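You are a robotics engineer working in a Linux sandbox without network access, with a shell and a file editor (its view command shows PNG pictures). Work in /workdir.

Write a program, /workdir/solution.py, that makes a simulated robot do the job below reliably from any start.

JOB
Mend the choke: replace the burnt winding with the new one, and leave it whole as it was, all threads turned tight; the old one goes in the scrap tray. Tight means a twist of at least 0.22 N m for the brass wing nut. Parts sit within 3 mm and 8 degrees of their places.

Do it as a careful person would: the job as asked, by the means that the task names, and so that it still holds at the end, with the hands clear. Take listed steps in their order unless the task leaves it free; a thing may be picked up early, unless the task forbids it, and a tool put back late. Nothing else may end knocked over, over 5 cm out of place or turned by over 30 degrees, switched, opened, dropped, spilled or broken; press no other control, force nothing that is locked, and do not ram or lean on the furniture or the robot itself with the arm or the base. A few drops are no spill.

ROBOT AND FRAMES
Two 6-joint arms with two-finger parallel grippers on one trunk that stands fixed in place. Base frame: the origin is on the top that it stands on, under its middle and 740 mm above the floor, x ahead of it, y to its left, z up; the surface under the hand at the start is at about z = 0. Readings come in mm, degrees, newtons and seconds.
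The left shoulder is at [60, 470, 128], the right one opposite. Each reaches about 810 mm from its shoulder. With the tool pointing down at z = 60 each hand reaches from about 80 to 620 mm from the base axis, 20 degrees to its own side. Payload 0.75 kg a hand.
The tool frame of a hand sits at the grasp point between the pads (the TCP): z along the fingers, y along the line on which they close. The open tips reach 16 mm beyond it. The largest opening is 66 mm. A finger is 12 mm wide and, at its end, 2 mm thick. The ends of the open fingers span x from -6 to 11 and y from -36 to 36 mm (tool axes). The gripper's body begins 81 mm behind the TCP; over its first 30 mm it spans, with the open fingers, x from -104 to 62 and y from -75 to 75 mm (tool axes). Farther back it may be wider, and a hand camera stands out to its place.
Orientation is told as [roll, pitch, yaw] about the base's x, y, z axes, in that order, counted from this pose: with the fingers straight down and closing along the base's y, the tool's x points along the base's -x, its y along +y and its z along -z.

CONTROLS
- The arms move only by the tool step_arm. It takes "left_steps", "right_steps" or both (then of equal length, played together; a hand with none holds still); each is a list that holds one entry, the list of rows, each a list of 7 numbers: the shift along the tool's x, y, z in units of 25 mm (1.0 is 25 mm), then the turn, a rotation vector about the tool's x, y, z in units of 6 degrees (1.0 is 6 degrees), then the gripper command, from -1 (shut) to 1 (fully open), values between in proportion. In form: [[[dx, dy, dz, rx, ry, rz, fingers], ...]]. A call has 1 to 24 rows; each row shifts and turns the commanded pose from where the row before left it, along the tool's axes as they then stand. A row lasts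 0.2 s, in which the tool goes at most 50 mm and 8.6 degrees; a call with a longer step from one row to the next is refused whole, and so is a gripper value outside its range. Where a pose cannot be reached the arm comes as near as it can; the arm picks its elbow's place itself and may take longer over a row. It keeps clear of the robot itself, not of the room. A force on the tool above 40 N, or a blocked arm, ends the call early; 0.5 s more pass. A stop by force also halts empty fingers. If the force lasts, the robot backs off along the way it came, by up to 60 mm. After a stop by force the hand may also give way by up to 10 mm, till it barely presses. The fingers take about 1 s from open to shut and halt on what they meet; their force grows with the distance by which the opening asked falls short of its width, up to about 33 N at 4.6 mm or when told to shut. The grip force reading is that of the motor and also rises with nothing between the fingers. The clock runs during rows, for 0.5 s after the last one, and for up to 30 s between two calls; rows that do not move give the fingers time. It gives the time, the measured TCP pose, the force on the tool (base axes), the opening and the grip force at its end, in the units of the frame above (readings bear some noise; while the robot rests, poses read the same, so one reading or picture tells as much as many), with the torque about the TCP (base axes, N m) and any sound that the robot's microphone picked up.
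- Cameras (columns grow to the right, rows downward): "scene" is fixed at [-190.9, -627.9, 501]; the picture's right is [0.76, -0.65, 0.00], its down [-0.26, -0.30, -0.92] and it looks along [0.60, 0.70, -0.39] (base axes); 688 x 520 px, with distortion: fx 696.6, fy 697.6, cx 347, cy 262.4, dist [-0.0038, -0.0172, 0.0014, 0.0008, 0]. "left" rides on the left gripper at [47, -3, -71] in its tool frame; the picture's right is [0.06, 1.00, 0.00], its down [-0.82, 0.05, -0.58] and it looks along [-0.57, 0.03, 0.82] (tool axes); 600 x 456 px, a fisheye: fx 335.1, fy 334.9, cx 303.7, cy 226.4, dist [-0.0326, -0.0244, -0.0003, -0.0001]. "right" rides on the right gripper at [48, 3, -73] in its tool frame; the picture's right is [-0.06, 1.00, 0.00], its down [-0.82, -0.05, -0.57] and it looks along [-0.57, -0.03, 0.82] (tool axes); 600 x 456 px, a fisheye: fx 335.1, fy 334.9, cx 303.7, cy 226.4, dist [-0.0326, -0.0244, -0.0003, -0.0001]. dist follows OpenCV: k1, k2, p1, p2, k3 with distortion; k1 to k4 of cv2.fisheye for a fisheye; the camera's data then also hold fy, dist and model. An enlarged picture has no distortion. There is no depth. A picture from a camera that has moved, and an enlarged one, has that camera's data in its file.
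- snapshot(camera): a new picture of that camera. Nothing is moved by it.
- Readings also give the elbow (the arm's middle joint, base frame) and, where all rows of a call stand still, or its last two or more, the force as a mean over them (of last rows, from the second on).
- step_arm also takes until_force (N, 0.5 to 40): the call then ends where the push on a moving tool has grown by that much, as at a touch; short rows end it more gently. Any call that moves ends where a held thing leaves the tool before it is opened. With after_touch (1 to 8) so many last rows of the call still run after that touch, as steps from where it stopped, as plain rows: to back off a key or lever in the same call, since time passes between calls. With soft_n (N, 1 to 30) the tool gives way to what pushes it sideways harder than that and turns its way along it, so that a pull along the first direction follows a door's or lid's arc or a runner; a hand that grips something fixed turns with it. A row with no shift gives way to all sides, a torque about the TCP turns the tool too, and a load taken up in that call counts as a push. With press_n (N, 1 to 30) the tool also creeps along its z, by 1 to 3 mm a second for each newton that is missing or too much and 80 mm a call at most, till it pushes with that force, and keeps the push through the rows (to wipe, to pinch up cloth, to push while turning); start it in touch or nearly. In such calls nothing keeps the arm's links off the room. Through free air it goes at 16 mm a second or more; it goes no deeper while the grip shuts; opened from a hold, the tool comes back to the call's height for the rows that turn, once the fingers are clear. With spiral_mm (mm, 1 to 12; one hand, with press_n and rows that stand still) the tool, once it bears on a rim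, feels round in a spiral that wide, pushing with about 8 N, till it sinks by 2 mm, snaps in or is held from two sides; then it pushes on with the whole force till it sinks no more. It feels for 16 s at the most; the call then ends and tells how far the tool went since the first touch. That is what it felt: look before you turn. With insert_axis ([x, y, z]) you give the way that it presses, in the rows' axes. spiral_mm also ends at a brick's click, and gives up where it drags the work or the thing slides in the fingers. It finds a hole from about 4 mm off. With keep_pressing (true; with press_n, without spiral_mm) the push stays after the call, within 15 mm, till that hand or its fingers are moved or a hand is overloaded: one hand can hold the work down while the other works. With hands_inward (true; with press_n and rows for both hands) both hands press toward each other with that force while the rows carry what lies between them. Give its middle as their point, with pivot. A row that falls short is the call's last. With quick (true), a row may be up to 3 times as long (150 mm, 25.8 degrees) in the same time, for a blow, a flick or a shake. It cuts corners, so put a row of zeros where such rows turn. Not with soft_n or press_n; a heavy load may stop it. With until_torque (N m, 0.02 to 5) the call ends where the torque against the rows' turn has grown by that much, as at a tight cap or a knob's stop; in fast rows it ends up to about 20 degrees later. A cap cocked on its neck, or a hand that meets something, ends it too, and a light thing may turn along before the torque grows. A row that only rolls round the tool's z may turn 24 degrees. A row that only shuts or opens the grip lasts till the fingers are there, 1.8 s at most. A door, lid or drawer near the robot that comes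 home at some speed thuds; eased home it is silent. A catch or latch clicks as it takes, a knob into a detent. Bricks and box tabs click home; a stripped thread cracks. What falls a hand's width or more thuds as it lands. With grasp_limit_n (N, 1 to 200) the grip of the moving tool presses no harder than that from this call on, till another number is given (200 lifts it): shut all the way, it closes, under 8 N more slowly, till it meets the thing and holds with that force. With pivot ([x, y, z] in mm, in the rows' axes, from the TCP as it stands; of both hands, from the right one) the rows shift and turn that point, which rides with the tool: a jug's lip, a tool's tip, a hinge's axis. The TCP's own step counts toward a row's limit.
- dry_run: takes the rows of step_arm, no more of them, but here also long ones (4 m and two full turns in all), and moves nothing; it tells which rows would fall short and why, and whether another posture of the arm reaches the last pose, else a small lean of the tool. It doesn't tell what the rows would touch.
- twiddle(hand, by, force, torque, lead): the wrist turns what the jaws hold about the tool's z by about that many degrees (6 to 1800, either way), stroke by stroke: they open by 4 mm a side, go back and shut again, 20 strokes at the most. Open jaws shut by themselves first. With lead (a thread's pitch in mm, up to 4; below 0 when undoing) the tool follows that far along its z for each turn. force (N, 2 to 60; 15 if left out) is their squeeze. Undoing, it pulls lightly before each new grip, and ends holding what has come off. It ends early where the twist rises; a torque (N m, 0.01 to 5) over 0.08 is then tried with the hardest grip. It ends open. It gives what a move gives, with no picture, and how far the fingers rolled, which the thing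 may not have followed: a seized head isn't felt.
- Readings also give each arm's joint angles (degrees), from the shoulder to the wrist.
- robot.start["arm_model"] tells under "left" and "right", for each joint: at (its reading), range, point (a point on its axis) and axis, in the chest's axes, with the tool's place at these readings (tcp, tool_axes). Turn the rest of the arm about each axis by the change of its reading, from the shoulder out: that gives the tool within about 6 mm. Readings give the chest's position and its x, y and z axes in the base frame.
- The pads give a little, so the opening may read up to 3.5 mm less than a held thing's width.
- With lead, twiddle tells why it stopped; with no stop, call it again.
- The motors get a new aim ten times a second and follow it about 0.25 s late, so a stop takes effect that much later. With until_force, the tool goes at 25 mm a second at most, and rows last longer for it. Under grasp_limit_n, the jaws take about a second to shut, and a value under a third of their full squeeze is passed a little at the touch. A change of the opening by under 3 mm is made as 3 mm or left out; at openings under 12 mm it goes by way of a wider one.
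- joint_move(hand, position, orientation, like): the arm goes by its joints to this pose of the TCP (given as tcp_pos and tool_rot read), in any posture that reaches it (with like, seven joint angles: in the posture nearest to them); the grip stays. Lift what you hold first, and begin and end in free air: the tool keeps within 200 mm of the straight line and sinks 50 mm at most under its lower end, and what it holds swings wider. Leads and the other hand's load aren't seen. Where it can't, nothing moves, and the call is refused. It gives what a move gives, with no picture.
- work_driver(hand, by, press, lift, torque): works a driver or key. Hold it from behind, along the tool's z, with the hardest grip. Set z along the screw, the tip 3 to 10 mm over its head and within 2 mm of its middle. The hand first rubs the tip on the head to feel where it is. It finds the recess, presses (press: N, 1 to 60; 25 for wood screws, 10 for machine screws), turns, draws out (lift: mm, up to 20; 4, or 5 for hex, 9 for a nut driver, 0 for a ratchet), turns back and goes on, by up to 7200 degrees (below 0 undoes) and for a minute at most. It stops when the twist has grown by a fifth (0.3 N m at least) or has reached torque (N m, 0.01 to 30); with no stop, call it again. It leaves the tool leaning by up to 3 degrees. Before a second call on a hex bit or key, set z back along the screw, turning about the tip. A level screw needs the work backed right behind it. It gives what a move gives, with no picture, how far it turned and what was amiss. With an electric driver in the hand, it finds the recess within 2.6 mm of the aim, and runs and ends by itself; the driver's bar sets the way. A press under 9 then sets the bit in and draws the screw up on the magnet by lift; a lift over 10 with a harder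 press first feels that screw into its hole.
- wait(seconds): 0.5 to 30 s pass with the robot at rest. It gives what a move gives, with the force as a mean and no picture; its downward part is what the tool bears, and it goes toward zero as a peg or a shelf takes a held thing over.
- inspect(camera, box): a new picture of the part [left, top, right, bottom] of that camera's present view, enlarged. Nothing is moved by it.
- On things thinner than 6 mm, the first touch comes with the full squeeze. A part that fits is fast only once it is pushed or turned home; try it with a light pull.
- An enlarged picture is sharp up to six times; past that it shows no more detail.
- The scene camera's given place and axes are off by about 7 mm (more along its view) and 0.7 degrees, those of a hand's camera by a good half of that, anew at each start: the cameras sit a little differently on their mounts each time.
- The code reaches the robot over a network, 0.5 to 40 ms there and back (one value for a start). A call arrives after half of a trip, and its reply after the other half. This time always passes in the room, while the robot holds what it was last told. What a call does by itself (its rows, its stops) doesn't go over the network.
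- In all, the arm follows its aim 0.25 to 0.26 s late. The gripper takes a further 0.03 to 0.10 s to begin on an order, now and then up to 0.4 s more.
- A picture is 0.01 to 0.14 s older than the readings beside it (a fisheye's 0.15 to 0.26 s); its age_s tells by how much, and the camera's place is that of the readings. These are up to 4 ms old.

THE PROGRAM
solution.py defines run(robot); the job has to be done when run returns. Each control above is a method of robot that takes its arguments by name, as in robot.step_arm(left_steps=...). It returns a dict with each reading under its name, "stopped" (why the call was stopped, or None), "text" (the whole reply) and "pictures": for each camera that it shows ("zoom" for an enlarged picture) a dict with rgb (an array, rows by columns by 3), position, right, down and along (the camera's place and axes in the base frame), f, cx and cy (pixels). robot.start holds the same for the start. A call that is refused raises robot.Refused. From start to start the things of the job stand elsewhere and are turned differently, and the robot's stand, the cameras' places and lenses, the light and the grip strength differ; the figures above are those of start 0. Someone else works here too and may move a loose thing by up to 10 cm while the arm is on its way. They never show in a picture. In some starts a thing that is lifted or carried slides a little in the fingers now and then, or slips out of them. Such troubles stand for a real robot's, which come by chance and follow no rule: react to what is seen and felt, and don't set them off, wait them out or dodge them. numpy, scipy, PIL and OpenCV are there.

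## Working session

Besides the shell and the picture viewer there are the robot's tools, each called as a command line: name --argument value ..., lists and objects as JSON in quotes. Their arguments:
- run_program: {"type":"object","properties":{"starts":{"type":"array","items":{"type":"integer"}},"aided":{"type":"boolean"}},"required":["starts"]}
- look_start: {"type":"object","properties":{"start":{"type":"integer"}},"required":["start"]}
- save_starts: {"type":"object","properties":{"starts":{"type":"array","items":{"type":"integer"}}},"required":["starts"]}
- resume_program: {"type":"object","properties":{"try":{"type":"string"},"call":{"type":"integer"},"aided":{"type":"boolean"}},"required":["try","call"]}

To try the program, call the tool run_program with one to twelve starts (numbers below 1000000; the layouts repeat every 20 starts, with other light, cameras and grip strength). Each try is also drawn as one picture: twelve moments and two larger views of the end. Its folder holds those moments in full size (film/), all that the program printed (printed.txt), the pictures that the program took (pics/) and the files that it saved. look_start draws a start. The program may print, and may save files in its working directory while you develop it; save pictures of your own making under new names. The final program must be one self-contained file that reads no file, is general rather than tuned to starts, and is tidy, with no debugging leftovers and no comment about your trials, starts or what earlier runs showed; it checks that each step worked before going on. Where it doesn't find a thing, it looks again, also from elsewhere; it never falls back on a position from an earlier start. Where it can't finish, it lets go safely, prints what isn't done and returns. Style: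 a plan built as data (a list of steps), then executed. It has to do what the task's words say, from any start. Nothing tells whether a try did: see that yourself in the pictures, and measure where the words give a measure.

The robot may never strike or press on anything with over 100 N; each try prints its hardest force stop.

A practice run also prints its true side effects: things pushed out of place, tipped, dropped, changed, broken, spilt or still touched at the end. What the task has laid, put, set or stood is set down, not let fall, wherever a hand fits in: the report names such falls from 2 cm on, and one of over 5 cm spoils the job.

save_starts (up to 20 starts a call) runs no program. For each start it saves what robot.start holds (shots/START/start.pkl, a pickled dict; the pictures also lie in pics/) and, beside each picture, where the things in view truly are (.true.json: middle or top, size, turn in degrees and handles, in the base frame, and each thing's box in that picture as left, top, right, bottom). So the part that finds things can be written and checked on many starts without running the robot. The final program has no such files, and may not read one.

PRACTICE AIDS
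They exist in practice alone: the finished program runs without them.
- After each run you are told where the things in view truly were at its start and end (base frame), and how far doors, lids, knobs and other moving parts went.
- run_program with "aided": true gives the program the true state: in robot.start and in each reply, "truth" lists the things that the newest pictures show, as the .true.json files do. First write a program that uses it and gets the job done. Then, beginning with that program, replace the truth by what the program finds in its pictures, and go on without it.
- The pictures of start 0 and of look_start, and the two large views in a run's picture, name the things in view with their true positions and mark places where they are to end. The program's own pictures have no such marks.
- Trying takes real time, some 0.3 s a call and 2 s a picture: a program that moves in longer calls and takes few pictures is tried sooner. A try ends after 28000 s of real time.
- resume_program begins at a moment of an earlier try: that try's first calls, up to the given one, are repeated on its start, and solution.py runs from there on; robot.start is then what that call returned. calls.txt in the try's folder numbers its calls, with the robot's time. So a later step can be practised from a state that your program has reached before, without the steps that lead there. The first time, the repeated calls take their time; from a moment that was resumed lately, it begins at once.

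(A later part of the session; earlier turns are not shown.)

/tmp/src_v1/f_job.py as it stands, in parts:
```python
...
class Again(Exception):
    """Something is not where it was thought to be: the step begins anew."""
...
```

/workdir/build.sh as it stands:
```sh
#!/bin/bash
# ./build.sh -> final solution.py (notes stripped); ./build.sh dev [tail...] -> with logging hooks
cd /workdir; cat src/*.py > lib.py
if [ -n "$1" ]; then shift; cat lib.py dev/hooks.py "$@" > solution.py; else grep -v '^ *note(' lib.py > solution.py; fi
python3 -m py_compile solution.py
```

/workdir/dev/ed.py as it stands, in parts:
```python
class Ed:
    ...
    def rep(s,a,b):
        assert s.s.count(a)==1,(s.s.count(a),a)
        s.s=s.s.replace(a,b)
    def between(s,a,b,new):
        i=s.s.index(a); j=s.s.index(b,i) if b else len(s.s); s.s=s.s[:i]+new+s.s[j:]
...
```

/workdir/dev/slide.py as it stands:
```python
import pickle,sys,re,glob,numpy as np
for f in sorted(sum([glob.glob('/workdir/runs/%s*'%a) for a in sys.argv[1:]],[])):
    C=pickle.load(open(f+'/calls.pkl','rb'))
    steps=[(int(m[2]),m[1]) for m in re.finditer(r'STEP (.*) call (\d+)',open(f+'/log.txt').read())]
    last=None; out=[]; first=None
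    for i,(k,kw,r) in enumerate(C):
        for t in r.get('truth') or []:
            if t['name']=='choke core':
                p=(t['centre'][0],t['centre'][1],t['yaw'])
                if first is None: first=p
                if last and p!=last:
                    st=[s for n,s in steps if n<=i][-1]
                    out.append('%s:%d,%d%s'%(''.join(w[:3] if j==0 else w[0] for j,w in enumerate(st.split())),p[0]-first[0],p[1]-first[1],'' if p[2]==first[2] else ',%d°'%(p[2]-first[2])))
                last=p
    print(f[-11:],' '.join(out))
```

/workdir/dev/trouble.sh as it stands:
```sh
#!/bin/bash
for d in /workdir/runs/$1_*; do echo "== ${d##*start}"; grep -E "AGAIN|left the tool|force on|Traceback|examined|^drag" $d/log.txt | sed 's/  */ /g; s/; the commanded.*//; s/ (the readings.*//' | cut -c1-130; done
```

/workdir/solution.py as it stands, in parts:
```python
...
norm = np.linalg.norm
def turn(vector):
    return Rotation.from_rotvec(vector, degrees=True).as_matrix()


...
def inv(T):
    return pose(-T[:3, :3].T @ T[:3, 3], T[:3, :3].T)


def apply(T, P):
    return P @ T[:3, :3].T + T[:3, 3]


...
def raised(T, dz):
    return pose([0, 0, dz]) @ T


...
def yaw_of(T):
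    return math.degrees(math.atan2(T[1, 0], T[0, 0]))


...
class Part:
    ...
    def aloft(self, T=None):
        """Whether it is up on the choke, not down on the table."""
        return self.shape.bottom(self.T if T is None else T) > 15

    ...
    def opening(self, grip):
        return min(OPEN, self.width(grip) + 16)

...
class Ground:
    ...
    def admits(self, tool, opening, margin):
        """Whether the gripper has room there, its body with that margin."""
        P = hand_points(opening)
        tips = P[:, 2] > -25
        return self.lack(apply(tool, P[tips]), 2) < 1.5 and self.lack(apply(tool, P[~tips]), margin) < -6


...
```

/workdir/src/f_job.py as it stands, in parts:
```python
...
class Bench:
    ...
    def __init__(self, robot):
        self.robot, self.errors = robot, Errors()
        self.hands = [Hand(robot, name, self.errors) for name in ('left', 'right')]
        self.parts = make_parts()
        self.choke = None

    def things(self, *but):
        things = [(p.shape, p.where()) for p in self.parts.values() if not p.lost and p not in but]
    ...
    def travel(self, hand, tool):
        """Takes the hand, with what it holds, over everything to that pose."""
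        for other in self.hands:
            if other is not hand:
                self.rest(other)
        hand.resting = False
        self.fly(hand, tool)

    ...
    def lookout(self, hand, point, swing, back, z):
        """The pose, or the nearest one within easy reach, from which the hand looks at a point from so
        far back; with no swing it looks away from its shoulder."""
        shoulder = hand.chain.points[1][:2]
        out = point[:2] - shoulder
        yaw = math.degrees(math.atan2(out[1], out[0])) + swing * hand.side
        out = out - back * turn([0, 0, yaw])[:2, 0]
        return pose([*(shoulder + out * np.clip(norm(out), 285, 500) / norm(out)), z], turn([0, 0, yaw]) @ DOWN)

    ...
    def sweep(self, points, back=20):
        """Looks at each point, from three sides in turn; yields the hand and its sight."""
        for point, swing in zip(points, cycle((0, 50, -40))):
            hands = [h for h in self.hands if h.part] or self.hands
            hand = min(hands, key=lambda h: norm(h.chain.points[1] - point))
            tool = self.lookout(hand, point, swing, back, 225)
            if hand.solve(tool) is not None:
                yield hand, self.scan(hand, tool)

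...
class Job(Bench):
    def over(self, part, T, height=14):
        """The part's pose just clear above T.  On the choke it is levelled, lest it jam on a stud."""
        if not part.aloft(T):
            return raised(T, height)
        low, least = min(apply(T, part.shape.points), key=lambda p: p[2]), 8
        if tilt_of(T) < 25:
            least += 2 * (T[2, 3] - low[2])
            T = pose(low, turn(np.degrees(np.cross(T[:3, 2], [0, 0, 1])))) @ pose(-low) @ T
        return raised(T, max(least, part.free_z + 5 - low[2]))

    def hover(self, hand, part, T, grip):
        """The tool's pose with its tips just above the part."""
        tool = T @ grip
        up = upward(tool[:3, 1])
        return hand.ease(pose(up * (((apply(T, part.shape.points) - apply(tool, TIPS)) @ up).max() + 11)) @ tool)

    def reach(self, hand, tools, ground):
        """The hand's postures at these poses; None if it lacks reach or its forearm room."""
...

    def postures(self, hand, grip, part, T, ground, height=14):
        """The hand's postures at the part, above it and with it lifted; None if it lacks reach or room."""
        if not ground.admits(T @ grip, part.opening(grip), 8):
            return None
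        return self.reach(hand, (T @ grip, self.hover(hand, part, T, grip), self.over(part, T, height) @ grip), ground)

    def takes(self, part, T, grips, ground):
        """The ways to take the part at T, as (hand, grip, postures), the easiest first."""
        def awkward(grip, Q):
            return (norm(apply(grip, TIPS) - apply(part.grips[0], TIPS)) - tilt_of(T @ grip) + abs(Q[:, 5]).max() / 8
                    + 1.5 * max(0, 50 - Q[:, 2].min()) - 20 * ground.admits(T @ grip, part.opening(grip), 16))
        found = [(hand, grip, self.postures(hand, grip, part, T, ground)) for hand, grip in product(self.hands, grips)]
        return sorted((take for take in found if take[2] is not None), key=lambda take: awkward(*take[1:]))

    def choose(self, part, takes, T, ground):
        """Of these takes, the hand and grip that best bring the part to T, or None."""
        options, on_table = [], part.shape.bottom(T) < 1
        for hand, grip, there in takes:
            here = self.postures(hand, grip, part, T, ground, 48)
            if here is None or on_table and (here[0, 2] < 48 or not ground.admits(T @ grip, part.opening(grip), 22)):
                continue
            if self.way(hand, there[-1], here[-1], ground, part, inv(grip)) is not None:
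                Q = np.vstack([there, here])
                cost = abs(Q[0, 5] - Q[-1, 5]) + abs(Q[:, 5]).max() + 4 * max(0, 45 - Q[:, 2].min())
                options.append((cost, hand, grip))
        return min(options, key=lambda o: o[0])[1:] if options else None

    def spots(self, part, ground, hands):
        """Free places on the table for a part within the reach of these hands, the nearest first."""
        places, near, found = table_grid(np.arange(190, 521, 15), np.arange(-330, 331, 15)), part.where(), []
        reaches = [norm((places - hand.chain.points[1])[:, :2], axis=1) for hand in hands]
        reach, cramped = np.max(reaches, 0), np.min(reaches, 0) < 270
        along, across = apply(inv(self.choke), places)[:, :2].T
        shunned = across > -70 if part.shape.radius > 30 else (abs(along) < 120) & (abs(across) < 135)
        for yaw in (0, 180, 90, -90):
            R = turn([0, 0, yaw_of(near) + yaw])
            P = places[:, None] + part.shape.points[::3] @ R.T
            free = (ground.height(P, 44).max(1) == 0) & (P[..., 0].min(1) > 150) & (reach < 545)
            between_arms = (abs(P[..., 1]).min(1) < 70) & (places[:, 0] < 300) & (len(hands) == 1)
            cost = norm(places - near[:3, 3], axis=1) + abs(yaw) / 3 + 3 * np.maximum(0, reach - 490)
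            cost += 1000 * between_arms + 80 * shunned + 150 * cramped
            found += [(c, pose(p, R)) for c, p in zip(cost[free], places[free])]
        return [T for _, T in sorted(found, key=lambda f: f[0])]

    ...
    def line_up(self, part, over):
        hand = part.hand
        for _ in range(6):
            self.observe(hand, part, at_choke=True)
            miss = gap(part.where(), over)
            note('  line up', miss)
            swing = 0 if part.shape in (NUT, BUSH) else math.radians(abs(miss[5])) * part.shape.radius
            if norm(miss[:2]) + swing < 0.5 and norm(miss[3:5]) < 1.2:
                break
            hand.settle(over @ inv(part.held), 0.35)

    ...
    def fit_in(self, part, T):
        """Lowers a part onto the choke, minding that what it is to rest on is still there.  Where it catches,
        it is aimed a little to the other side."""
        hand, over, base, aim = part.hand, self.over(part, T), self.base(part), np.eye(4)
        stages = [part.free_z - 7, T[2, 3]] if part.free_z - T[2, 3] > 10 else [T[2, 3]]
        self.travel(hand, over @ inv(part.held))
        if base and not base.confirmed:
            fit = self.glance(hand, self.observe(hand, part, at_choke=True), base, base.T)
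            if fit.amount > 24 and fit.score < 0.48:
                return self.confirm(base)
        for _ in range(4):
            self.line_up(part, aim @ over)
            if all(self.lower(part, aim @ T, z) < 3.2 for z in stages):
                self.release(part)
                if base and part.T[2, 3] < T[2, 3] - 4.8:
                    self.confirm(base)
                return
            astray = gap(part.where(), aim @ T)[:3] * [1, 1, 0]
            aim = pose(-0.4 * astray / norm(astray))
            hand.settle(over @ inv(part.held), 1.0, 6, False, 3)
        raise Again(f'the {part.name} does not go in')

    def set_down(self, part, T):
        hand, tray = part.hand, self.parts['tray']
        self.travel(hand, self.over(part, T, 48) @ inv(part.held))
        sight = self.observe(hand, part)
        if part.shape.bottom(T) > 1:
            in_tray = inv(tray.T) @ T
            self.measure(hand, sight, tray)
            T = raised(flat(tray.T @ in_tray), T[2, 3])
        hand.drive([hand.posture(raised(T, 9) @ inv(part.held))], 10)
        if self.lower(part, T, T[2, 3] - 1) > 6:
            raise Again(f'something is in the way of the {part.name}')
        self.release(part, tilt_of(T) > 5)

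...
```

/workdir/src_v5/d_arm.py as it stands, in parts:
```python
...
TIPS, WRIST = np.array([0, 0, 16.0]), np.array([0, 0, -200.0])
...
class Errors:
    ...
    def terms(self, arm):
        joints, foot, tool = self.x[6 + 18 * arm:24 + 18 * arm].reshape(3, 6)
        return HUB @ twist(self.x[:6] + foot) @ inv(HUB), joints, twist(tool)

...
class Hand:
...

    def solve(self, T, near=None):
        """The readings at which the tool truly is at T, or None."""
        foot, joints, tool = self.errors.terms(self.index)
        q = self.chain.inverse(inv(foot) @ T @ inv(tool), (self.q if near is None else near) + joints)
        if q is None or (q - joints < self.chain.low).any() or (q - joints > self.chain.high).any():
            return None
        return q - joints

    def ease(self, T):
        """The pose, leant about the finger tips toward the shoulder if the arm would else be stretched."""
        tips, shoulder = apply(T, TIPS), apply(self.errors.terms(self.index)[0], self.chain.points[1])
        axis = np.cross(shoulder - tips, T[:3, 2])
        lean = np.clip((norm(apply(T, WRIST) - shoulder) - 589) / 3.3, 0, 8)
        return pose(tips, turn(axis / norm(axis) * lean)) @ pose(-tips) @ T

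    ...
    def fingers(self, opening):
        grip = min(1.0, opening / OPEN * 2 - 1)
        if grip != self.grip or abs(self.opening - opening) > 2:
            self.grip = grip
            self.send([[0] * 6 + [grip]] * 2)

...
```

```bash
cd /workdir; grep -n "chain.points\[1\]\|, 48)\|self.postures(" src/*.py | cut -c1-170; cat > /tmp/e3.py <<'E'
import sys; sys.path.insert(0,'dev')
from ed import Ed
with Ed('src/d_arm.py') as e:
    e.rep('''    def solve(self, T, near=None):''','''    def shoulder(self):
        return apply(self.errors.terms(self.index)[0], self.chain.points[1])

    def solve(self, T, near=None):''')
    e.rep("apply(T, TIPS), apply(self.errors.terms(self.index)[0], self.chain.points[1])","apply(T, TIPS), self.shoulder()")
with Ed('src/f_job.py') as e:
    e.rep("shoulder = hand.chain.points[1][:2]","shoulder = hand.shoulder()[:2]")
    e.rep("norm(h.chain.points[1] - point)","norm(h.shoulder() - point)")
    e.rep("places - hand.chain.points[1]","places - hand.shoulder()")
    e.rep('''        self.choke = None

''','''        self.choke, self.blocked = None, []

''')
    e.rep('''    def over(self, part, T, height=14):''','''    def over(self, part, T):''')
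    e.rep('''            return raised(T, height)
''','''            return raised(T, 14)
''')
    e.rep('''    def hover(self, hand, part, T, grip):''','''    def approach(self, part, T):
        """The pose from which a part is let down to T, so high that a long one may arrive tipped in the fingers."""
        return raised(self.over(part, T), max(0, part.shape.radius - 40) / 3 if part.aloft(T) else 34)

    def hover(self, hand, part, T, grip):''')
    e.between("    def postures(self, hand, grip, part, T, ground, height=14):","    def takes(",'''    def postures(self, hand, grip, part, T, ground, arriving=False):
        """The hand's postures at the part, above it and with it lifted; None if it lacks reach or room."""
        if not ground.admits(T @ grip, part.opening(grip), 8):
            return None
        lifted = self.approach(part, T) if arriving else self.over(part, T)
        return self.reach(hand, (T @ grip, self.hover(hand, part, T, grip), lifted @ grip), ground)

''')
    e.rep("self.postures(hand, grip, part, T, ground, 48)","self.postures(hand, grip, part, T, ground, True)")
    e.rep("self.travel(hand, self.over(part, T, 48) @ inv(part.held))","self.travel(hand, self.approach(part, T) @ inv(part.held))")
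    e.rep('''        self.travel(hand, over @ inv(part.held))
        if base and''','''        self.travel(hand, self.approach(part, T) @ inv(part.held))
        if base and''')
    e.rep('''        for yaw in (0, 180, 90, -90):
            R = turn([0, 0, yaw_of(near) + yaw])''','''        blocked = sum(norm(places - place, axis=1) < part.shape.radius + 50 for place in self.blocked)
        for yaw in (0, 180, 90, -90):
            R = turn([0, 0, yaw_of(near) + yaw])''')
    e.rep("cost += 1000 * between_arms + 80 * shunned + 150 * cramped","cost += 1000 * between_arms + 80 * shunned + 150 * cramped + 500 * blocked")
    e.rep('''            raise Again(f'something is in the way of the {part.name}')''','''            self.blocked.append(T[:3, 3])
            raise Again(f'something is in the way of the {part.name}')''')
E
python3 /tmp/e3.py; ./build.sh; python3 dev/lint.py; cp final_v1.py solution.py; grep -n "self.over(" src/f_job.py | cut -c1-160; cat dev/drops.py; head -30 dev/plan.py
```

```text
src/d_arm.py:129:        tips, shoulder = apply(T, TIPS), apply(self.errors.terms(self.index)[0], self.chain.points[1])
src/f_job.py:228:        shoulder = hand.chain.points[1][:2]
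src/f_job.py:247:            hand = min(hands, key=lambda h: norm(h.chain.points[1] - point))
src/f_job.py:352:        found = [(hand, grip, self.postures(hand, grip, part, T, ground)) for hand, grip in product(self.hands, grips)]
src/f_job.py:359:            here = self.postures(hand, grip, part, T, ground, 48)
src/f_job.py:371:        reaches = [norm((places - hand.chain.points[1])[:, :2], axis=1) for hand in hands]
src/f_job.py:403:                                 if any(self.postures(*end, part, T, ground) is not None for end in onward)), 80))
src/f_job.py:516:        self.travel(hand, self.over(part, T, 48) @ inv(part.held))
328:        return raised(self.over(part, T), max(0, part.shape.radius - 40) / 3 if part.aloft(T) else 34)
349:        lifted = self.approach(part, T) if arriving else self.over(part, T)
463:            goal, grip = self.over(part, start), inv(part.held)
501:        hand, over, base, aim = part.hand, self.over(part, T), self.base(part), np.eye(4)

# ======== drop harness
LOOKS=[]; ST=dict(drop=False)
_ev=Evidence.__init__; _rum=Job.rummage; EV=[]
def ev(self,sight,blinds):
    _ev(self,sight,blinds); EV.append(dict(camera=sight.camera,pics=[sight.views[0].raw],tool=blinds[0][1],opening=66))
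Evidence.__init__=ev
def rum(job,part,points,last):
    EV.clear(); F=_rum(job,part,points,last)
    common=dict(part=part.name,last=last,choke=job.choke,things={p.name:p.where() for p in job.parts.values() if not p.lost},F=F)
    LOOKS.append([{**e,**common} for e in EV]); log('  looks',len(LOOKS)-1,len(EV)); return F
Job.rummage=rum
class Dropped(Exception): pass
RNG=[None]
def drop(job,part,T):
    hand=part.hand; rng=RNG[0]; over=raised(job.over(part,T),6)
    for _ in range(20):
        a=rng.choice([-90,90])+(rng.uniform(-90,90) if part.shape.radius<30 else rng.normal()*3); u=rng.uniform(2,90) if rng.random()<0.7 else rng.uniform(0,10)
        D=pose(job.choke[:3,:3]@turn([0,0,a])@[u,0,0])@over@pose(yaw=rng.normal())
        q=hand.solve(D@inv(part.held))
        if q is not None and q[2]>20: break
    job.travel(hand,D@inv(part.held)); hand.settle(D@inv(part.held),1.5)
    log('DROP',part.name,(inv(job.choke)@part.where())[:3,3].round())
    job.let_go(part); hand.send([[0]*6+[hand.grip]]*5); part.lost=True
    raise Dropped
_fit_in=Job.fit_in
Job.fit_in=lambda job,part,T: drop(job,part,T) if ST['drop'] else _fit_in(job,part,T)
def dropper(job,part):
    seat=job.choke@part.seat
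    ST['drop']=True
    try:
        if part.lost: job.recover()
        job.bring(part,[seat@pose(yaw=y) for y in ((0,180,90,-90) if part.shape in (NUT,BUSH) else (0,180))],lambda:False)
    except Dropped:
        job.recover()
    finally: ST['drop']=False
Job.dropper=dropper
def D_(n,k): return [('dropper',n)]*k
DPLAN=PLAN[:7]+D_('bar',3)+[('park','bar')]+D_('yoke',3)+[('park','yoke')]+D_('burnt winding',1)+[('scrap','burnt winding')]+D_('new winding',2)+[('seat','new winding')]+D_('yoke',1)+[('seat','yoke')]+D_('bar',2)+[('seat','bar')]+D_('left nut',1)+D_('right bush',1)+[('seat','right bush'),('seat','left bush'),('seat','left nut'),('clear',)]
def _run(robot):
    job=Job(robot); RNG[0]=np.random.default_rng(int(abs(robot.start['left_tcp_pos'][0])*100))
    bad=set()
    for k,step in enumerate(DPLAN):
        if step[-1] in bad:
            if step[0]=='seat': break
            continue
        try: job.carry_out(*step)
        except Failed as why:
            log('FAILED',step,why); print('failed',k,step,why); bad.add(step[-1])
            if step[0]!='dropper' or job.parts[step[1]].lost or job.parts[step[1]].aloft(): break
        finally: pickle.dump(LOOKS,open('looks.pkl','wb'))
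from data import *
import lib
lib.note=lambda *a,**k:None
class Fake:
    class Refused(Exception): pass
    def __init__(s,n): s.start=pickle.load(open(f'/workdir/shots/{n%20}/start.pkl','rb'))
def job_of(run,name):
    d=load(run)[name]; job=Job(Fake(int(run.split('start')[1])))
    job.choke=d['choke']
    for n,T in d['things'].items():
        p=job.parts[n]; p.T,p.lost=T,False
    return job
```

```bash
cd /workdir; cat > /tmp/e4.py <<'E'
import sys; sys.path.insert(0,'dev')
from ed import Ed
with Ed('src/f_job.py') as e:
    e.rep("if norm(miss[:2]) + swing < 0.5 and norm(miss[3:5]) < 1.2:","if norm(miss[:2]) + swing < 0.5 and miss[2] < 5 and norm(miss[3:5]) < 1.2:")
E
python3 /tmp/e4.py; ./build.sh; python3 dev/lint.py; ./build.sh dev dev/thefts.py
```

```text
(no output)
```

run_program --starts '[129,134]' --aided true

```text
start 129: the program ran to its end; ended at 3098 s after 2013 calls; force stops 0; side effects: none; picture: runs/033_start129/film.png
truly, at the start (base frame, mm): winding middle [370.0, 122.0, 49.0], turned -90.0 degrees; winding middle [510.0, 155.0, 23.0], turned 92.0 degrees; winding middle [370.0, 18.0, 49.0], turned -90.0 degrees; laminated iron yoke middle [370.0, 70.0, 85.0], turned -90.0 degrees; clamp bar middle [370.0, 70.0, 101.0], turned -90.0 degrees; white insulating bush middle [370.0, 156.0, 109.0], turned -90.0 degrees; white insulating bush middle [370.0, -16.0, 109.0], turned -90.0 degrees; brass wing nut middle [370.0, 156.0, 124.0], turned -90.0 degrees; brass wing nut middle [370.0, -16.0, 124.0], turned -90.0 degrees; burnt winding middle [370.0, 70.0, 49.0], turned -90.0 degrees; scrap tray top [430.0, -200.0, 4.0], turned -90.0 degrees; scrap tray middle [430.0, -200.0, 16.0], turned -90.0 degrees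; choke core middle [370.0, 70.0, 64.0], turned -90.0 degrees
truly, at the end (base frame, mm): winding middle [370.0, 121.0, 49.0], turned -90.0 degrees; winding middle [369.0, 70.0, 49.0], turned -90.0 degrees; winding middle [369.0, 17.0, 49.0], turned -90.0 degrees; laminated iron yoke middle [369.0, 69.0, 85.0], turned -90.0 degrees; clamp bar middle [369.0, 70.0, 100.0], turned -90.0 degrees; white insulating bush middle [369.0, 156.0, 109.0], turned -47.0 degrees; white insulating bush middle [369.0, -16.0, 109.0], turned -88.0 degrees; brass wing nut middle [370.0, 155.0, 124.0], turned 169.0 degrees; brass wing nut middle [369.0, -17.0, 124.0], turned -134.0 degrees; burnt winding middle [428.0, -198.0, 27.0], turned -90.0 degrees; scrap tray top [430.0, -200.0, 4.0], turned -90.0 degrees; scrap tray middle [430.0, -200.0, 16.0], turned -90.0 degrees; choke core middle [370.0, 69.0, 64.0], turned -90.0 degrees; cream pole wedge middle [404.0, -735.0, 34.0], turned 2.0 degrees
The choke is mended.

start 134: the program ran to its end; ended at 2895 s after 1925 calls; force stops 0; side effects: none; picture: runs/033_start134/film.png
truly, at the start (base frame, mm): winding middle [320.0, 72.0, 49.0], turned -90.0 degrees; winding middle [457.0, 173.0, 23.0], turned -73.0 degrees; winding middle [320.0, -32.0, 49.0], turned -90.0 degrees; laminated iron yoke middle [320.0, 20.0, 85.0], turned -90.0 degrees; clamp bar middle [320.0, 20.0, 101.0], turned -90.0 degrees; white insulating bush middle [320.0, 106.0, 109.0], turned -90.0 degrees; white insulating bush middle [320.0, -66.0, 109.0], turned -90.0 degrees; brass wing nut middle [320.0, 106.0, 124.0], turned -90.0 degrees; brass wing nut middle [320.0, -66.0, 124.0], turned -90.0 degrees; burnt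 winding middle [320.0, 20.0, 49.0], turned -90.0 degrees; scrap tray top [380.0, -250.0, 4.0], turned -90.0 degrees; choke core middle [320.0, 20.0, 64.0], turned -90.0 degrees; scrap tray middle [380.0, -250.0, 16.0], turned -90.0 degrees
truly, at the end (base frame, mm): winding middle [320.0, 72.0, 49.0], turned -90.0 degrees; winding middle [320.0, 19.0, 49.0], turned 90.0 degrees; winding middle [320.0, -32.0, 49.0], turned -90.0 degrees; laminated iron yoke middle [320.0, 19.0, 85.0], turned -90.0 degrees; clamp bar middle [319.0, 19.0, 100.0], turned -90.0 degrees; white insulating bush middle [320.0, 105.0, 109.0], turned -162.0 degrees; white insulating bush middle [320.0, -66.0, 109.0], turned -90.0 degrees; brass wing nut middle [320.0, 106.0, 124.0], turned -144.0 degrees; brass wing nut middle [320.0, -66.0, 124.0], turned -175.0 degrees; burnt winding middle [382.0, -249.0, 27.0], turned -90.0 degrees; scrap tray top [380.0, -250.0, 4.0], turned -90.0 degrees; scrap tray middle [380.0, -250.0, 16.0], turned -90.0 degrees; choke core middle [320.0, 20.0, 64.0], turned -90.0 degrees
The choke is mended.
```

```bash
cd /workdir; cp final_v1.py solution.py; dev/trouble.sh 033 | grep -v "left its place" | cut -c1-100; python3 dev/slide.py 033
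```

```text
== 129
AGAIN the new winding lies another way
 examined new winding 0.74 0.74 o105.jpg err [ 2.1 -0.3 1.1] ttilt 0 at [463.1 62.1 1.1] yaw -92.1 t
 examined yoke 0.79 0.79 o147.jpg err [1. 0.2 3.3] ttilt 0 at [475.1 109.1 3.3] yaw -91.7 tilt 0.6
 examined bar 0.47 0.46 o180.jpg err [ 149.2 -128.4 104.5] ttilt 0 at [349.2 44.5 105.3] yaw -91.8 t
 examined bar 0.30 0.30 o181.jpg err [ 156.5 -120.5 95.3] ttilt 0 at [355.1 52.1 95.8] yaw -92.3 til
 examined bar 0.92 0.92 o182.jpg err [0. 0.8 0.9] ttilt 0 at [203.6 179.6 1.4] yaw 87.5 tilt 0.5
 examined left bush 0.79 0.80 o215.jpg err [1.5 0.8 2.1] ttilt 0 at [485.5 133.2 2.6] yaw -137.9 til
AGAIN the right nut is not seen at its place
 examined right nut 0.70 0.70 o260.jpg err [-1.1 -0.1 5.2] ttilt 0 at [232.8 -89.7 5.5] yaw -92.1 ti
 examined burnt winding 0.63 0.63 o307.jpg err [-0.4 1.7 0.1] ttilt 0 at [ 507.8 -208.1 0.1] yaw -92
 examined burnt winding 0.06 0.07 o308.jpg err [-104.9 -11.9 3.5] ttilt 0 at [ 402.9 -217.4 3.5] yaw
 examined burnt winding 0.68 0.68 o309.jpg err [-1.6 2.1 -3.7] ttilt 0 at [ 506.6 -207.7 -3.7] yaw -
== 134
AGAIN the new winding lies another way
 examined new winding 0.76 0.76 o098.jpg err [-0. -1.4 1.1] ttilt 0 at [216.5 54. 1.1] yaw 88.7 tilt
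 examined yoke 0.79 0.79 o138.jpg err [-0.3 -0.6 -0.3] ttilt 0 at [214.9 23.5 -0.3] yaw -92.0 tilt 2
 examined bar 0.87 0.87 o181.jpg err [1.3 0.6 0.9] ttilt 0 at [436.4 85.4 10.4] yaw -91.8 tilt 171.9
 examined left bush 0.59 0.58 o210.jpg err [ 1.8 0.2 -0.5] ttilt 0 at [455.1 148.4 0.1] yaw -71.5 ti
 examined left bush 0.20 0.20 o211.jpg err [-127.8 -37.1 104.9] ttilt 0 at [323.9 116.6 105.4] yaw -
 examined left bush 0.77 0.77 o212.jpg err [1.1 1.8 3.6] ttilt 0 at [454.1 151.1 4.1] yaw -20.0 tilt
AGAIN the right nut is not seen at its place
 examined right nut 0.63 0.76 o258.jpg err [-0. -0.2 3.4] ttilt 0 at [ 223. -135.2 3.7] yaw -92.4 ti
 examined burnt winding 0.77 0.76 o306.jpg err [-0.1 2.3 0.5] ttilt 0 at [ 493.4 -188. 0.5] yaw -91.
33_start129 runrn:-1,-1 snurn:0,-1
33_start134 
```

```bash
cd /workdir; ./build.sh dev
```

```text
(no output)
```

run_program --starts '[118,131,133,135,136,138,139,140,141,142,143,144]' --aided true

```text
start 118: the program ran to its end; ended at 1344 s after 909 calls; force stops 0; side effects: none; picture: runs/034_start118/film.png
truly, at the start (base frame, mm): winding middle [370.0, 122.0, 49.0], turned -90.0 degrees; winding middle [345.0, 231.0, 23.0], turned -20.0 degrees; winding middle [370.0, 18.0, 49.0], turned -90.0 degrees; laminated iron yoke middle [370.0, 70.0, 85.0], turned -90.0 degrees; clamp bar middle [370.0, 70.0, 101.0], turned -90.0 degrees; white insulating bush middle [370.0, 156.0, 109.0], turned -90.0 degrees; white insulating bush middle [370.0, -16.0, 109.0], turned -90.0 degrees; brass wing nut middle [370.0, 156.0, 124.0], turned -90.0 degrees; brass wing nut middle [370.0, -16.0, 124.0], turned -90.0 degrees; burnt winding middle [370.0, 70.0, 49.0], turned -90.0 degrees; scrap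 tray top [430.0, -200.0, 4.0], turned -90.0 degrees; choke core middle [370.0, 70.0, 64.0], turned -90.0 degrees; scrap tray middle [430.0, -200.0, 16.0], turned -90.0 degrees
truly, at the end (base frame, mm): winding middle [369.0, 122.0, 49.0], turned -90.0 degrees; winding middle [369.0, 70.0, 49.0], turned -90.0 degrees; winding middle [369.0, 18.0, 49.0], turned -90.0 degrees; laminated iron yoke middle [369.0, 70.0, 85.0], turned -90.0 degrees; clamp bar middle [369.0, 69.0, 100.0], turned -90.0 degrees; white insulating bush middle [369.0, 155.0, 109.0], turned -90.0 degrees; white insulating bush middle [369.0, -16.0, 109.0], turned -90.0 degrees; brass wing nut middle [369.0, 156.0, 124.0], turned -145.0 degrees; brass wing nut middle [369.0, -16.0, 124.0], turned 61.0 degrees; burnt winding middle [430.0, -208.0, 27.0], turned -90.0 degrees; scrap tray top [430.0, -200.0, 4.0], turned -90.0 degrees; scrap tray middle [430.0, -200.0, 16.0], turned -90.0 degrees; choke core middle [369.0, 70.0, 64.0], turned -90.0 degrees; cream pole wedge middle [404.0, -735.0, 34.0], turned 2.0 degrees
The choke is mended.

start 131: the program ran to its end; ended at 1519 s after 988 calls; force stops 0; side effects: none; picture: runs/034_start131/film.png
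truly, at the start (base frame, mm): winding middle [370.0, 122.0, 49.0], turned -90.0 degrees; winding middle [284.0, 291.0, 23.0], turned 91.0 degrees; winding middle [370.0, 18.0, 49.0], turned -90.0 degrees; laminated iron yoke middle [370.0, 70.0, 85.0], turned -90.0 degrees; clamp bar middle [370.0, 70.0, 101.0], turned -90.0 degrees; white insulating bush middle [370.0, 156.0, 109.0], turned -90.0 degrees; white insulating bush middle [370.0, -16.0, 109.0], turned -90.0 degrees; brass wing nut middle [370.0, 156.0, 124.0], turned -90.0 degrees; brass wing nut middle [370.0, -16.0, 124.0], turned -90.0 degrees; burnt winding middle [370.0, 70.0, 49.0], turned -90.0 degrees; scrap tray top [430.0, -200.0, 4.0], turned -90.0 degrees; scrap tray middle [430.0, -200.0, 16.0], turned -90.0 degrees; choke core middle [370.0, 70.0, 64.0], turned -90.0 degrees
truly, at the end (base frame, mm): winding middle [369.0, 122.0, 49.0], turned -90.0 degrees; winding middle [370.0, 70.0, 49.0], turned 90.0 degrees; winding middle [369.0, 18.0, 49.0], turned -90.0 degrees; laminated iron yoke middle [369.0, 70.0, 85.0], turned -90.0 degrees; clamp bar middle [369.0, 70.0, 100.0], turned -90.0 degrees; white insulating bush middle [369.0, 156.0, 109.0], turned -92.0 degrees; white insulating bush middle [370.0, -15.0, 109.0], turned -101.0 degrees; brass wing nut middle [369.0, 156.0, 124.0], turned 168.0 degrees; brass wing nut middle [370.0, -16.0, 124.0], turned -135.0 degrees; burnt winding middle [430.0, -200.0, 27.0], turned -90.0 degrees; scrap tray top [430.0, -200.0, 4.0], turned -90.0 degrees; scrap tray middle [430.0, -200.0, 16.0], turned -90.0 degrees; choke core middle [369.0, 70.0, 64.0], turned -90.0 degrees; cream pole wedge middle [404.0, -735.0, 34.0], turned 2.0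 degrees
The choke is mended.

start 133: the program ran to its end; ended at 1566 s after 1060 calls; force stops 0; side effects: none; picture: runs/034_start133/film.png
truly, at the start (base frame, mm): winding middle [370.0, 122.0, 49.0], turned -90.0 degrees; winding middle [537.0, 67.0, 23.0], turned 11.0 degrees; winding middle [370.0, 18.0, 49.0], turned -90.0 degrees; laminated iron yoke middle [370.0, 70.0, 85.0], turned -90.0 degrees; clamp bar middle [370.0, 70.0, 101.0], turned -90.0 degrees; white insulating bush middle [370.0, 156.0, 109.0], turned -90.0 degrees; white insulating bush middle [370.0, -16.0, 109.0], turned -90.0 degrees; brass wing nut middle [370.0, 156.0, 124.0], turned -90.0 degrees; brass wing nut middle [370.0, -16.0, 124.0], turned -90.0 degrees; burnt winding middle [370.0, 70.0, 49.0], turned -90.0 degrees; scrap tray top [430.0, -200.0, 4.0], turned -90.0 degrees; choke core middle [370.0, 70.0, 64.0], turned -90.0 degrees; scrap tray middle [430.0, -200.0, 16.0], turned -90.0 degrees
truly, at the end (base frame, mm): winding middle [369.0, 122.0, 49.0], turned -90.0 degrees; winding middle [369.0, 70.0, 49.0], turned -90.0 degrees; winding middle [369.0, 18.0, 49.0], turned -90.0 degrees; laminated iron yoke middle [369.0, 70.0, 85.0], turned -90.0 degrees; clamp bar middle [369.0, 69.0, 100.0], turned -90.0 degrees; white insulating bush middle [369.0, 155.0, 109.0], turned -118.0 degrees; white insulating bush middle [369.0, -16.0, 109.0], turned -90.0 degrees; brass wing nut middle [369.0, 156.0, 124.0], turned 167.0 degrees; brass wing nut middle [369.0, -16.0, 124.0], turned -122.0 degrees; burnt winding middle [430.0, -205.0, 27.0], turned -90.0 degrees; scrap tray top [430.0, -200.0, 4.0], turned -90.0 degrees; scrap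 tray middle [430.0, -200.0, 16.0], turned -90.0 degrees; choke core middle [369.0, 70.0, 64.0], turned -90.0 degrees; cream pole wedge middle [404.0, -735.0, 34.0], turned 2.0 degrees
The choke is mended.

start 135: the program ran to its end; ended at 1388 s after 918 calls; force stops 0; side effects: none; picture: runs/034_start135/film.png
truly, at the start (base frame, mm): winding middle [370.0, 122.0, 49.0], turned -90.0 degrees; winding middle [477.0, 105.0, 23.0], turned -114.0 degrees; winding middle [370.0, 18.0, 49.0], turned -90.0 degrees; laminated iron yoke middle [370.0, 70.0, 85.0], turned -90.0 degrees; clamp bar middle [370.0, 70.0, 101.0], turned -90.0 degrees; white insulating bush middle [370.0, 156.0, 109.0], turned -90.0 degrees; white insulating bush middle [370.0, -16.0, 109.0], turned -90.0 degrees; brass wing nut middle [370.0, 156.0, 124.0], turned -90.0 degrees; brass wing nut middle [370.0, -16.0, 124.0], turned -90.0 degrees; burnt winding middle [370.0, 70.0, 49.0], turned -90.0 degrees; scrap tray top [430.0, -200.0, 4.0], turned -90.0 degrees; choke core middle [370.0, 70.0, 64.0], turned -90.0 degrees; scrap tray middle [430.0, -200.0, 16.0], turned -90.0 degrees
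truly, at the end (base frame, mm): winding middle [370.0, 122.0, 49.0], turned -90.0 degrees; winding middle [370.0, 69.0, 49.0], turned -90.0 degrees; winding middle [370.0, 18.0, 49.0], turned -90.0 degrees; laminated iron yoke middle [370.0, 69.0, 85.0], turned -90.0 degrees; clamp bar middle [370.0, 70.0, 100.0], turned -90.0 degrees; white insulating bush middle [370.0, 156.0, 109.0], turned -89.0 degrees; white insulating bush middle [369.0, -17.0, 109.0], turned -90.0 degrees; brass wing nut middle [370.0, 156.0, 124.0], turned 164.0 degrees; brass wing nut middle [370.0, -16.0, 124.0], turned -178.0 degrees; burnt winding middle [430.0, -199.0, 27.0], turned -90.0 degrees; scrap tray top [430.0, -200.0, 4.0], turned -90.0 degrees; scrap tray middle [430.0, -200.0, 16.0], turned -90.0 degrees; choke core middle [370.0, 70.0, 64.0], turned -90.0 degrees; cream pole wedge middle [404.0, -735.0, 34.0], turned 2.0 degrees
The choke is mended.

start 136: the program ran to its end; ended at 1644 s after 1092 calls; force stops 0; side effects: none; picture: runs/034_start136/film.png
truly, at the start (base frame, mm): winding middle [370.0, 122.0, 49.0], turned -90.0 degrees; winding middle [405.0, 265.0, 23.0], turned 83.0 degrees; winding middle [370.0, 18.0, 49.0], turned -90.0 degrees; laminated iron yoke middle [370.0, 70.0, 85.0], turned -90.0 degrees; clamp bar middle [370.0, 70.0, 101.0], turned -90.0 degrees; white insulating bush middle [370.0, 156.0, 109.0], turned -90.0 degrees; white insulating bush middle [370.0, -16.0, 109.0], turned -90.0 degrees; brass wing nut middle [370.0, 156.0, 124.0], turned -90.0 degrees; brass wing nut middle [370.0, -16.0, 124.0], turned -90.0 degrees; burnt winding middle [370.0, 70.0, 49.0], turned -90.0 degrees; scrap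 tray top [430.0, -200.0, 4.0], turned -90.0 degrees; scrap tray middle [430.0, -200.0, 16.0], turned -90.0 degrees; choke core middle [370.0, 70.0, 64.0], turned -90.0 degrees
truly, at the end (base frame, mm): winding middle [370.0, 121.0, 49.0], turned -90.0 degrees; winding middle [369.0, 69.0, 49.0], turned 90.0 degrees; winding middle [369.0, 17.0, 49.0], turned -90.0 degrees; laminated iron yoke middle [369.0, 69.0, 85.0], turned -90.0 degrees; clamp bar middle [369.0, 70.0, 100.0], turned -91.0 degrees; white insulating bush middle [370.0, 155.0, 109.0], turned -91.0 degrees; white insulating bush middle [369.0, -17.0, 109.0], turned -90.0 degrees; brass wing nut middle [370.0, 155.0, 124.0], turned 171.0 degrees; brass wing nut middle [369.0, -17.0, 124.0], turned -151.0 degrees; burnt winding middle [430.0, -198.0, 27.0], turned -90.0 degrees; scrap tray top [430.0, -200.0, 4.0], turned -90.0 degrees; scrap tray middle [430.0, -200.0, 16.0], turned -90.0 degrees; choke core middle [369.0, 69.0, 64.0], turned -90.0 degrees; cream pole wedge middle [404.0, -735.0, 34.0], turned 2.0 degrees
The choke is mended.

start 138: the program ran to its end; ended at 1554 s after 1043 calls; force stops 0; side effects: none; picture: runs/034_start138/film.png
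truly, at the start (base frame, mm): winding middle [370.0, 122.0, 49.0], turned -90.0 degrees; winding middle [345.0, 231.0, 23.0], turned -20.0 degrees; winding middle [370.0, 18.0, 49.0], turned -90.0 degrees; laminated iron yoke middle [370.0, 70.0, 85.0], turned -90.0 degrees; clamp bar middle [370.0, 70.0, 101.0], turned -90.0 degrees; white insulating bush middle [370.0, 156.0, 109.0], turned -90.0 degrees; white insulating bush middle [370.0, -16.0, 109.0], turned -90.0 degrees; brass wing nut middle [370.0, 156.0, 124.0], turned -90.0 degrees; brass wing nut middle [370.0, -16.0, 124.0], turned -90.0 degrees; burnt winding middle [370.0, 70.0, 49.0], turned -90.0 degrees; scrap tray top [430.0, -200.0, 4.0], turned -90.0 degrees; choke core middle [370.0, 70.0, 64.0], turned -90.0 degrees; scrap tray middle [430.0, -200.0, 16.0], turned -90.0 degrees
truly, at the end (base frame, mm): winding middle [370.0, 122.0, 49.0], turned -90.0 degrees; winding middle [370.0, 70.0, 49.0], turned -90.0 degrees; winding middle [371.0, 18.0, 49.0], turned -90.0 degrees; laminated iron yoke middle [370.0, 70.0, 85.0], turned -90.0 degrees; clamp bar middle [370.0, 70.0, 100.0], turned -90.0 degrees; white insulating bush middle [370.0, 156.0, 109.0], turned -86.0 degrees; white insulating bush middle [371.0, -16.0, 109.0], turned -86.0 degrees; brass wing nut middle [370.0, 156.0, 124.0], turned -137.0 degrees; brass wing nut middle [370.0, -16.0, 124.0], turned 60.0 degrees; burnt winding middle [431.0, -199.0, 27.0], turned -90.0 degrees; scrap tray top [430.0, -200.0, 4.0], turned -90.0 degrees; scrap tray middle [430.0, -200.0, 16.0], turned -90.0 degrees; choke core middle [370.0, 70.0, 64.0], turned -90.0 degrees; cream pole wedge middle [404.0, -735.0, 34.0], turned 2.0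 degrees
The choke is mended.

start 139: the program ran to its end; ended at 1510 s after 1011 calls; force stops 0; side effects: none; picture: runs/034_start139/film.png
truly, at the start (base frame, mm): winding middle [370.0, 122.0, 49.0], turned -90.0 degrees; winding middle [493.0, 195.0, 23.0], turned 80.0 degrees; winding middle [370.0, 18.0, 49.0], turned -90.0 degrees; laminated iron yoke middle [370.0, 70.0, 85.0], turned -90.0 degrees; clamp bar middle [370.0, 70.0, 101.0], turned -90.0 degrees; white insulating bush middle [370.0, 156.0, 109.0], turned -90.0 degrees; white insulating bush middle [370.0, -16.0, 109.0], turned -90.0 degrees; brass wing nut middle [370.0, 156.0, 124.0], turned -90.0 degrees; brass wing nut middle [370.0, -16.0, 124.0], turned -90.0 degrees; burnt winding middle [370.0, 70.0, 49.0], turned -90.0 degrees; scrap tray top [430.0, -200.0, 4.0], turned -90.0 degrees; choke core middle [370.0, 70.0, 64.0], turned -90.0 degrees; scrap tray middle [430.0, -200.0, 16.0], turned -90.0 degrees
truly, at the end (base frame, mm): winding middle [369.0, 121.0, 49.0], turned -90.0 degrees; winding middle [369.0, 69.0, 49.0], turned 90.0 degrees; winding middle [369.0, 17.0, 49.0], turned -90.0 degrees; laminated iron yoke middle [369.0, 69.0, 85.0], turned -90.0 degrees; clamp bar middle [368.0, 69.0, 100.0], turned -90.0 degrees; white insulating bush middle [368.0, 155.0, 109.0], turned -90.0 degrees; white insulating bush middle [369.0, -17.0, 109.0], turned -90.0 degrees; brass wing nut middle [369.0, 155.0, 124.0], turned 156.0 degrees; brass wing nut middle [369.0, -17.0, 124.0], turned 8.0 degrees; burnt winding middle [429.0, -199.0, 27.0], turned -90.0 degrees; scrap tray top [430.0, -200.0, 4.0], turned -90.0 degrees; scrap tray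 middle [430.0, -200.0, 16.0], turned -90.0 degrees; choke core middle [369.0, 69.0, 64.0], turned -90.0 degrees
The choke is mended.

start 140: the program ran to its end; ended at 1447 s after 943 calls; force stops 0; side effects: none; picture: runs/034_start140/film.png
truly, at the start (base frame, mm): winding middle [320.0, 72.0, 49.0], turned -90.0 degrees; winding middle [477.0, 78.0, 23.0], turned -111.0 degrees; winding middle [320.0, -32.0, 49.0], turned -90.0 degrees; laminated iron yoke middle [320.0, 20.0, 85.0], turned -90.0 degrees; clamp bar middle [320.0, 20.0, 101.0], turned -90.0 degrees; white insulating bush middle [320.0, 106.0, 109.0], turned -90.0 degrees; white insulating bush middle [320.0, -66.0, 109.0], turned -90.0 degrees; brass wing nut middle [320.0, 106.0, 124.0], turned -90.0 degrees; brass wing nut middle [320.0, -66.0, 124.0], turned -90.0 degrees; burnt winding middle [320.0, 20.0, 49.0], turned -90.0 degrees; scrap tray top [380.0, -250.0, 4.0], turned -90.0 degrees; choke core middle [320.0, 20.0, 64.0], turned -90.0 degrees; scrap tray middle [380.0, -250.0, 16.0], turned -90.0 degrees
truly, at the end (base frame, mm): winding middle [320.0, 71.0, 49.0], turned -90.0 degrees; winding middle [320.0, 19.0, 49.0], turned -90.0 degrees; winding middle [320.0, -33.0, 49.0], turned -90.0 degrees; laminated iron yoke middle [320.0, 19.0, 85.0], turned -90.0 degrees; clamp bar middle [321.0, 19.0, 100.0], turned -90.0 degrees; white insulating bush middle [321.0, 104.0, 109.0], turned -90.0 degrees; white insulating bush middle [320.0, -67.0, 109.0], turned -65.0 degrees; brass wing nut middle [321.0, 105.0, 124.0], turned -152.0 degrees; brass wing nut middle [320.0, -67.0, 124.0], turned 179.0 degrees; burnt winding middle [387.0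, -250.0, 27.0], turned -91.0 degrees; scrap tray top [380.0, -250.0, 4.0], turned -90.0 degrees; scrap tray middle [380.0, -250.0, 16.0], turned -90.0 degrees; choke core middle [320.0, 19.0, 64.0], turned -90.0 degrees
The choke is mended.

start 141: the program ran to its end; ended at 1685 s after 1150 calls; force stops 0; side effects: none; picture: runs/034_start141/film.png
truly, at the start (base frame, mm): winding middle [370.0, 122.0, 49.0], turned -90.0 degrees; winding middle [518.0, 341.0, 23.0], turned 123.0 degrees; winding middle [370.0, 18.0, 49.0], turned -90.0 degrees; laminated iron yoke middle [370.0, 70.0, 85.0], turned -90.0 degrees; clamp bar middle [370.0, 70.0, 101.0], turned -90.0 degrees; white insulating bush middle [370.0, 156.0, 109.0], turned -90.0 degrees; white insulating bush middle [370.0, -16.0, 109.0], turned -90.0 degrees; brass wing nut middle [370.0, 156.0, 124.0], turned -90.0 degrees; brass wing nut middle [370.0, -16.0, 124.0], turned -90.0 degrees; burnt winding middle [370.0, 70.0, 49.0], turned -90.0 degrees; scrap tray top [430.0, -200.0, 4.0], turned -90.0 degrees; choke core middle [370.0, 70.0, 64.0], turned -90.0 degrees; scrap tray middle [430.0, -200.0, 16.0], turned -90.0 degrees
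truly, at the end (base frame, mm): winding middle [370.0, 121.0, 49.0], turned -90.0 degrees; winding middle [370.0, 69.0, 49.0], turned 90.0 degrees; winding middle [369.0, 17.0, 49.0], turned -90.0 degrees; laminated iron yoke middle [369.0, 70.0, 85.0], turned -90.0 degrees; clamp bar middle [370.0, 69.0, 100.0], turned -90.0 degrees; white insulating bush middle [370.0, 155.0, 109.0], turned -90.0 degrees; white insulating bush middle [369.0, -17.0, 109.0], turned -90.0 degrees; brass wing nut middle [370.0, 155.0, 124.0], turned 177.0 degrees; brass wing nut middle [369.0, -17.0, 124.0], turned -146.0 degrees; burnt winding middle [429.0, -199.0, 27.0], turned -90.0 degrees; scrap tray top [430.0, -200.0, 4.0], turned -90.0 degrees; scrap tray middle [430.0, -200.0, 16.0], turned -90.0 degrees; choke core middle [369.0, 69.0, 64.0], turned -90.0 degrees; cream pole wedge middle [404.0, -735.0, 34.0], turned 2.0 degrees
The choke is mended.

start 142: the program ran to its end; ended at 1519 s after 994 calls; force stops 0; side effects: none; picture: runs/034_start142/film.png
truly, at the start (base frame, mm): winding middle [370.0, 122.0, 49.0], turned -90.0 degrees; winding middle [230.0, 178.0, 23.0], turned -112.0 degrees; winding middle [370.0, 18.0, 49.0], turned -90.0 degrees; laminated iron yoke middle [370.0, 70.0, 85.0], turned -90.0 degrees; clamp bar middle [370.0, 70.0, 101.0], turned -90.0 degrees; white insulating bush middle [370.0, 156.0, 109.0], turned -90.0 degrees; white insulating bush middle [370.0, -16.0, 109.0], turned -90.0 degrees; brass wing nut middle [370.0, 156.0, 124.0], turned -90.0 degrees; brass wing nut middle [370.0, -16.0, 124.0], turned -90.0 degrees; burnt winding middle [370.0, 70.0, 49.0], turned -90.0 degrees; scrap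 tray top [430.0, -200.0, 4.0], turned -90.0 degrees; choke core middle [370.0, 70.0, 64.0], turned -90.0 degrees; scrap tray middle [430.0, -200.0, 16.0], turned -90.0 degrees
truly, at the end (base frame, mm): winding middle [369.0, 123.0, 49.0], turned -90.0 degrees; winding middle [369.0, 71.0, 49.0], turned -90.0 degrees; winding middle [370.0, 19.0, 49.0], turned -90.0 degrees; laminated iron yoke middle [370.0, 70.0, 85.0], turned -90.0 degrees; clamp bar middle [369.0, 70.0, 100.0], turned -90.0 degrees; white insulating bush middle [369.0, 156.0, 109.0], turned -89.0 degrees; white insulating bush middle [370.0, -15.0, 109.0], turned -90.0 degrees; brass wing nut middle [369.0, 157.0, 124.0], turned 160.0 degrees; brass wing nut middle [370.0, -15.0, 124.0], turned -142.0 degrees; burnt winding middle [431.0, -200.0, 27.0], turned -90.0 degrees; scrap tray top [430.0, -200.0, 4.0], turned -90.0 degrees; scrap tray middle [430.0, -200.0, 16.0], turned -90.0 degrees; choke core middle [370.0, 71.0, 64.0], turned -90.0 degrees; cream pole wedge middle [404.0, -735.0, 34.0], turned 2.0 degrees
The choke is mended.

start 143: the program ran to its end; ended at 1398 s after 921 calls; force stops 0; side effects: none; picture: runs/034_start143/film.png
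truly, at the start (base frame, mm): winding middle [370.0, 122.0, 49.0], turned -90.0 degrees; winding middle [472.0, 129.0, 23.0], turned 161.0 degrees; winding middle [370.0, 18.0, 49.0], turned -90.0 degrees; laminated iron yoke middle [370.0, 70.0, 85.0], turned -90.0 degrees; clamp bar middle [370.0, 70.0, 101.0], turned -90.0 degrees; white insulating bush middle [370.0, 156.0, 109.0], turned -90.0 degrees; white insulating bush middle [370.0, -16.0, 109.0], turned -90.0 degrees; brass wing nut middle [370.0, 156.0, 124.0], turned -90.0 degrees; brass wing nut middle [370.0, -16.0, 124.0], turned -90.0 degrees; burnt winding middle [370.0, 70.0, 49.0], turned -90.0 degrees; scrap tray top [430.0, -200.0, 4.0], turned -90.0 degrees; choke core middle [370.0, 70.0, 64.0], turned -90.0 degrees; scrap tray middle [430.0, -200.0, 16.0], turned -90.0 degrees
truly, at the end (base frame, mm): winding middle [370.0, 122.0, 49.0], turned -90.0 degrees; winding middle [369.0, 70.0, 49.0], turned 90.0 degrees; winding middle [370.0, 18.0, 49.0], turned -90.0 degrees; laminated iron yoke middle [370.0, 70.0, 85.0], turned -90.0 degrees; clamp bar middle [369.0, 70.0, 100.0], turned -90.0 degrees; white insulating bush middle [369.0, 156.0, 109.0], turned -90.0 degrees; white insulating bush middle [370.0, -15.0, 109.0], turned -90.0 degrees; brass wing nut middle [370.0, 156.0, 124.0], turned 170.0 degrees; brass wing nut middle [370.0, -16.0, 124.0], turned -119.0 degrees; burnt winding middle [431.0, -200.0, 27.0], turned -90.0 degrees; scrap tray top [430.0, -200.0, 4.0], turned -90.0 degrees; scrap tray middle [430.0, -200.0, 16.0], turned -90.0 degrees; choke core middle [370.0, 70.0, 64.0], turned -90.0 degrees; cream pole wedge middle [404.0, -735.0, 34.0], turned 2.0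 degrees
The choke is mended.

start 144: the program ran to its end; ended at 1629 s after 1085 calls; force stops 0; side effects: none; picture: runs/034_start144/film.png
truly, at the start (base frame, mm): winding middle [370.0, 122.0, 49.0], turned -90.0 degrees; winding middle [477.0, 216.0, 23.0], turned -171.0 degrees; winding middle [370.0, 18.0, 49.0], turned -90.0 degrees; laminated iron yoke middle [370.0, 70.0, 85.0], turned -90.0 degrees; clamp bar middle [370.0, 70.0, 101.0], turned -90.0 degrees; white insulating bush middle [370.0, 156.0, 109.0], turned -90.0 degrees; white insulating bush middle [370.0, -16.0, 109.0], turned -90.0 degrees; brass wing nut middle [370.0, 156.0, 124.0], turned -90.0 degrees; brass wing nut middle [370.0, -16.0, 124.0], turned -90.0 degrees; burnt winding middle [370.0, 70.0, 49.0], turned -90.0 degrees; scrap tray top [430.0, -200.0, 4.0], turned -90.0 degrees; choke core middle [370.0, 70.0, 64.0], turned -90.0 degrees; scrap tray middle [430.0, -200.0, 16.0], turned -90.0 degrees
truly, at the end (base frame, mm): winding middle [368.0, 121.0, 49.0], turned -90.0 degrees; winding middle [368.0, 70.0, 49.0], turned 90.0 degrees; winding middle [368.0, 17.0, 49.0], turned -90.0 degrees; laminated iron yoke middle [368.0, 70.0, 85.0], turned -90.0 degrees; clamp bar middle [369.0, 69.0, 100.0], turned -90.0 degrees; white insulating bush middle [368.0, 155.0, 109.0], turned -90.0 degrees; white insulating bush middle [368.0, -17.0, 109.0], turned -90.0 degrees; brass wing nut middle [368.0, 155.0, 124.0], turned 164.0 degrees; brass wing nut middle [368.0, -17.0, 124.0], turned -118.0 degrees; burnt winding middle [429.0, -212.0, 27.0], turned -90.0 degrees; scrap tray top [430.0, -200.0, 4.0], turned -90.0 degrees; scrap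 tray middle [430.0, -200.0, 16.0], turned -90.0 degrees; choke core middle [368.0, 69.0, 64.0], turned -90.0 degrees; cream pole wedge middle [404.0, -735.0, 34.0], turned 2.0 degrees
The choke is mended.
```

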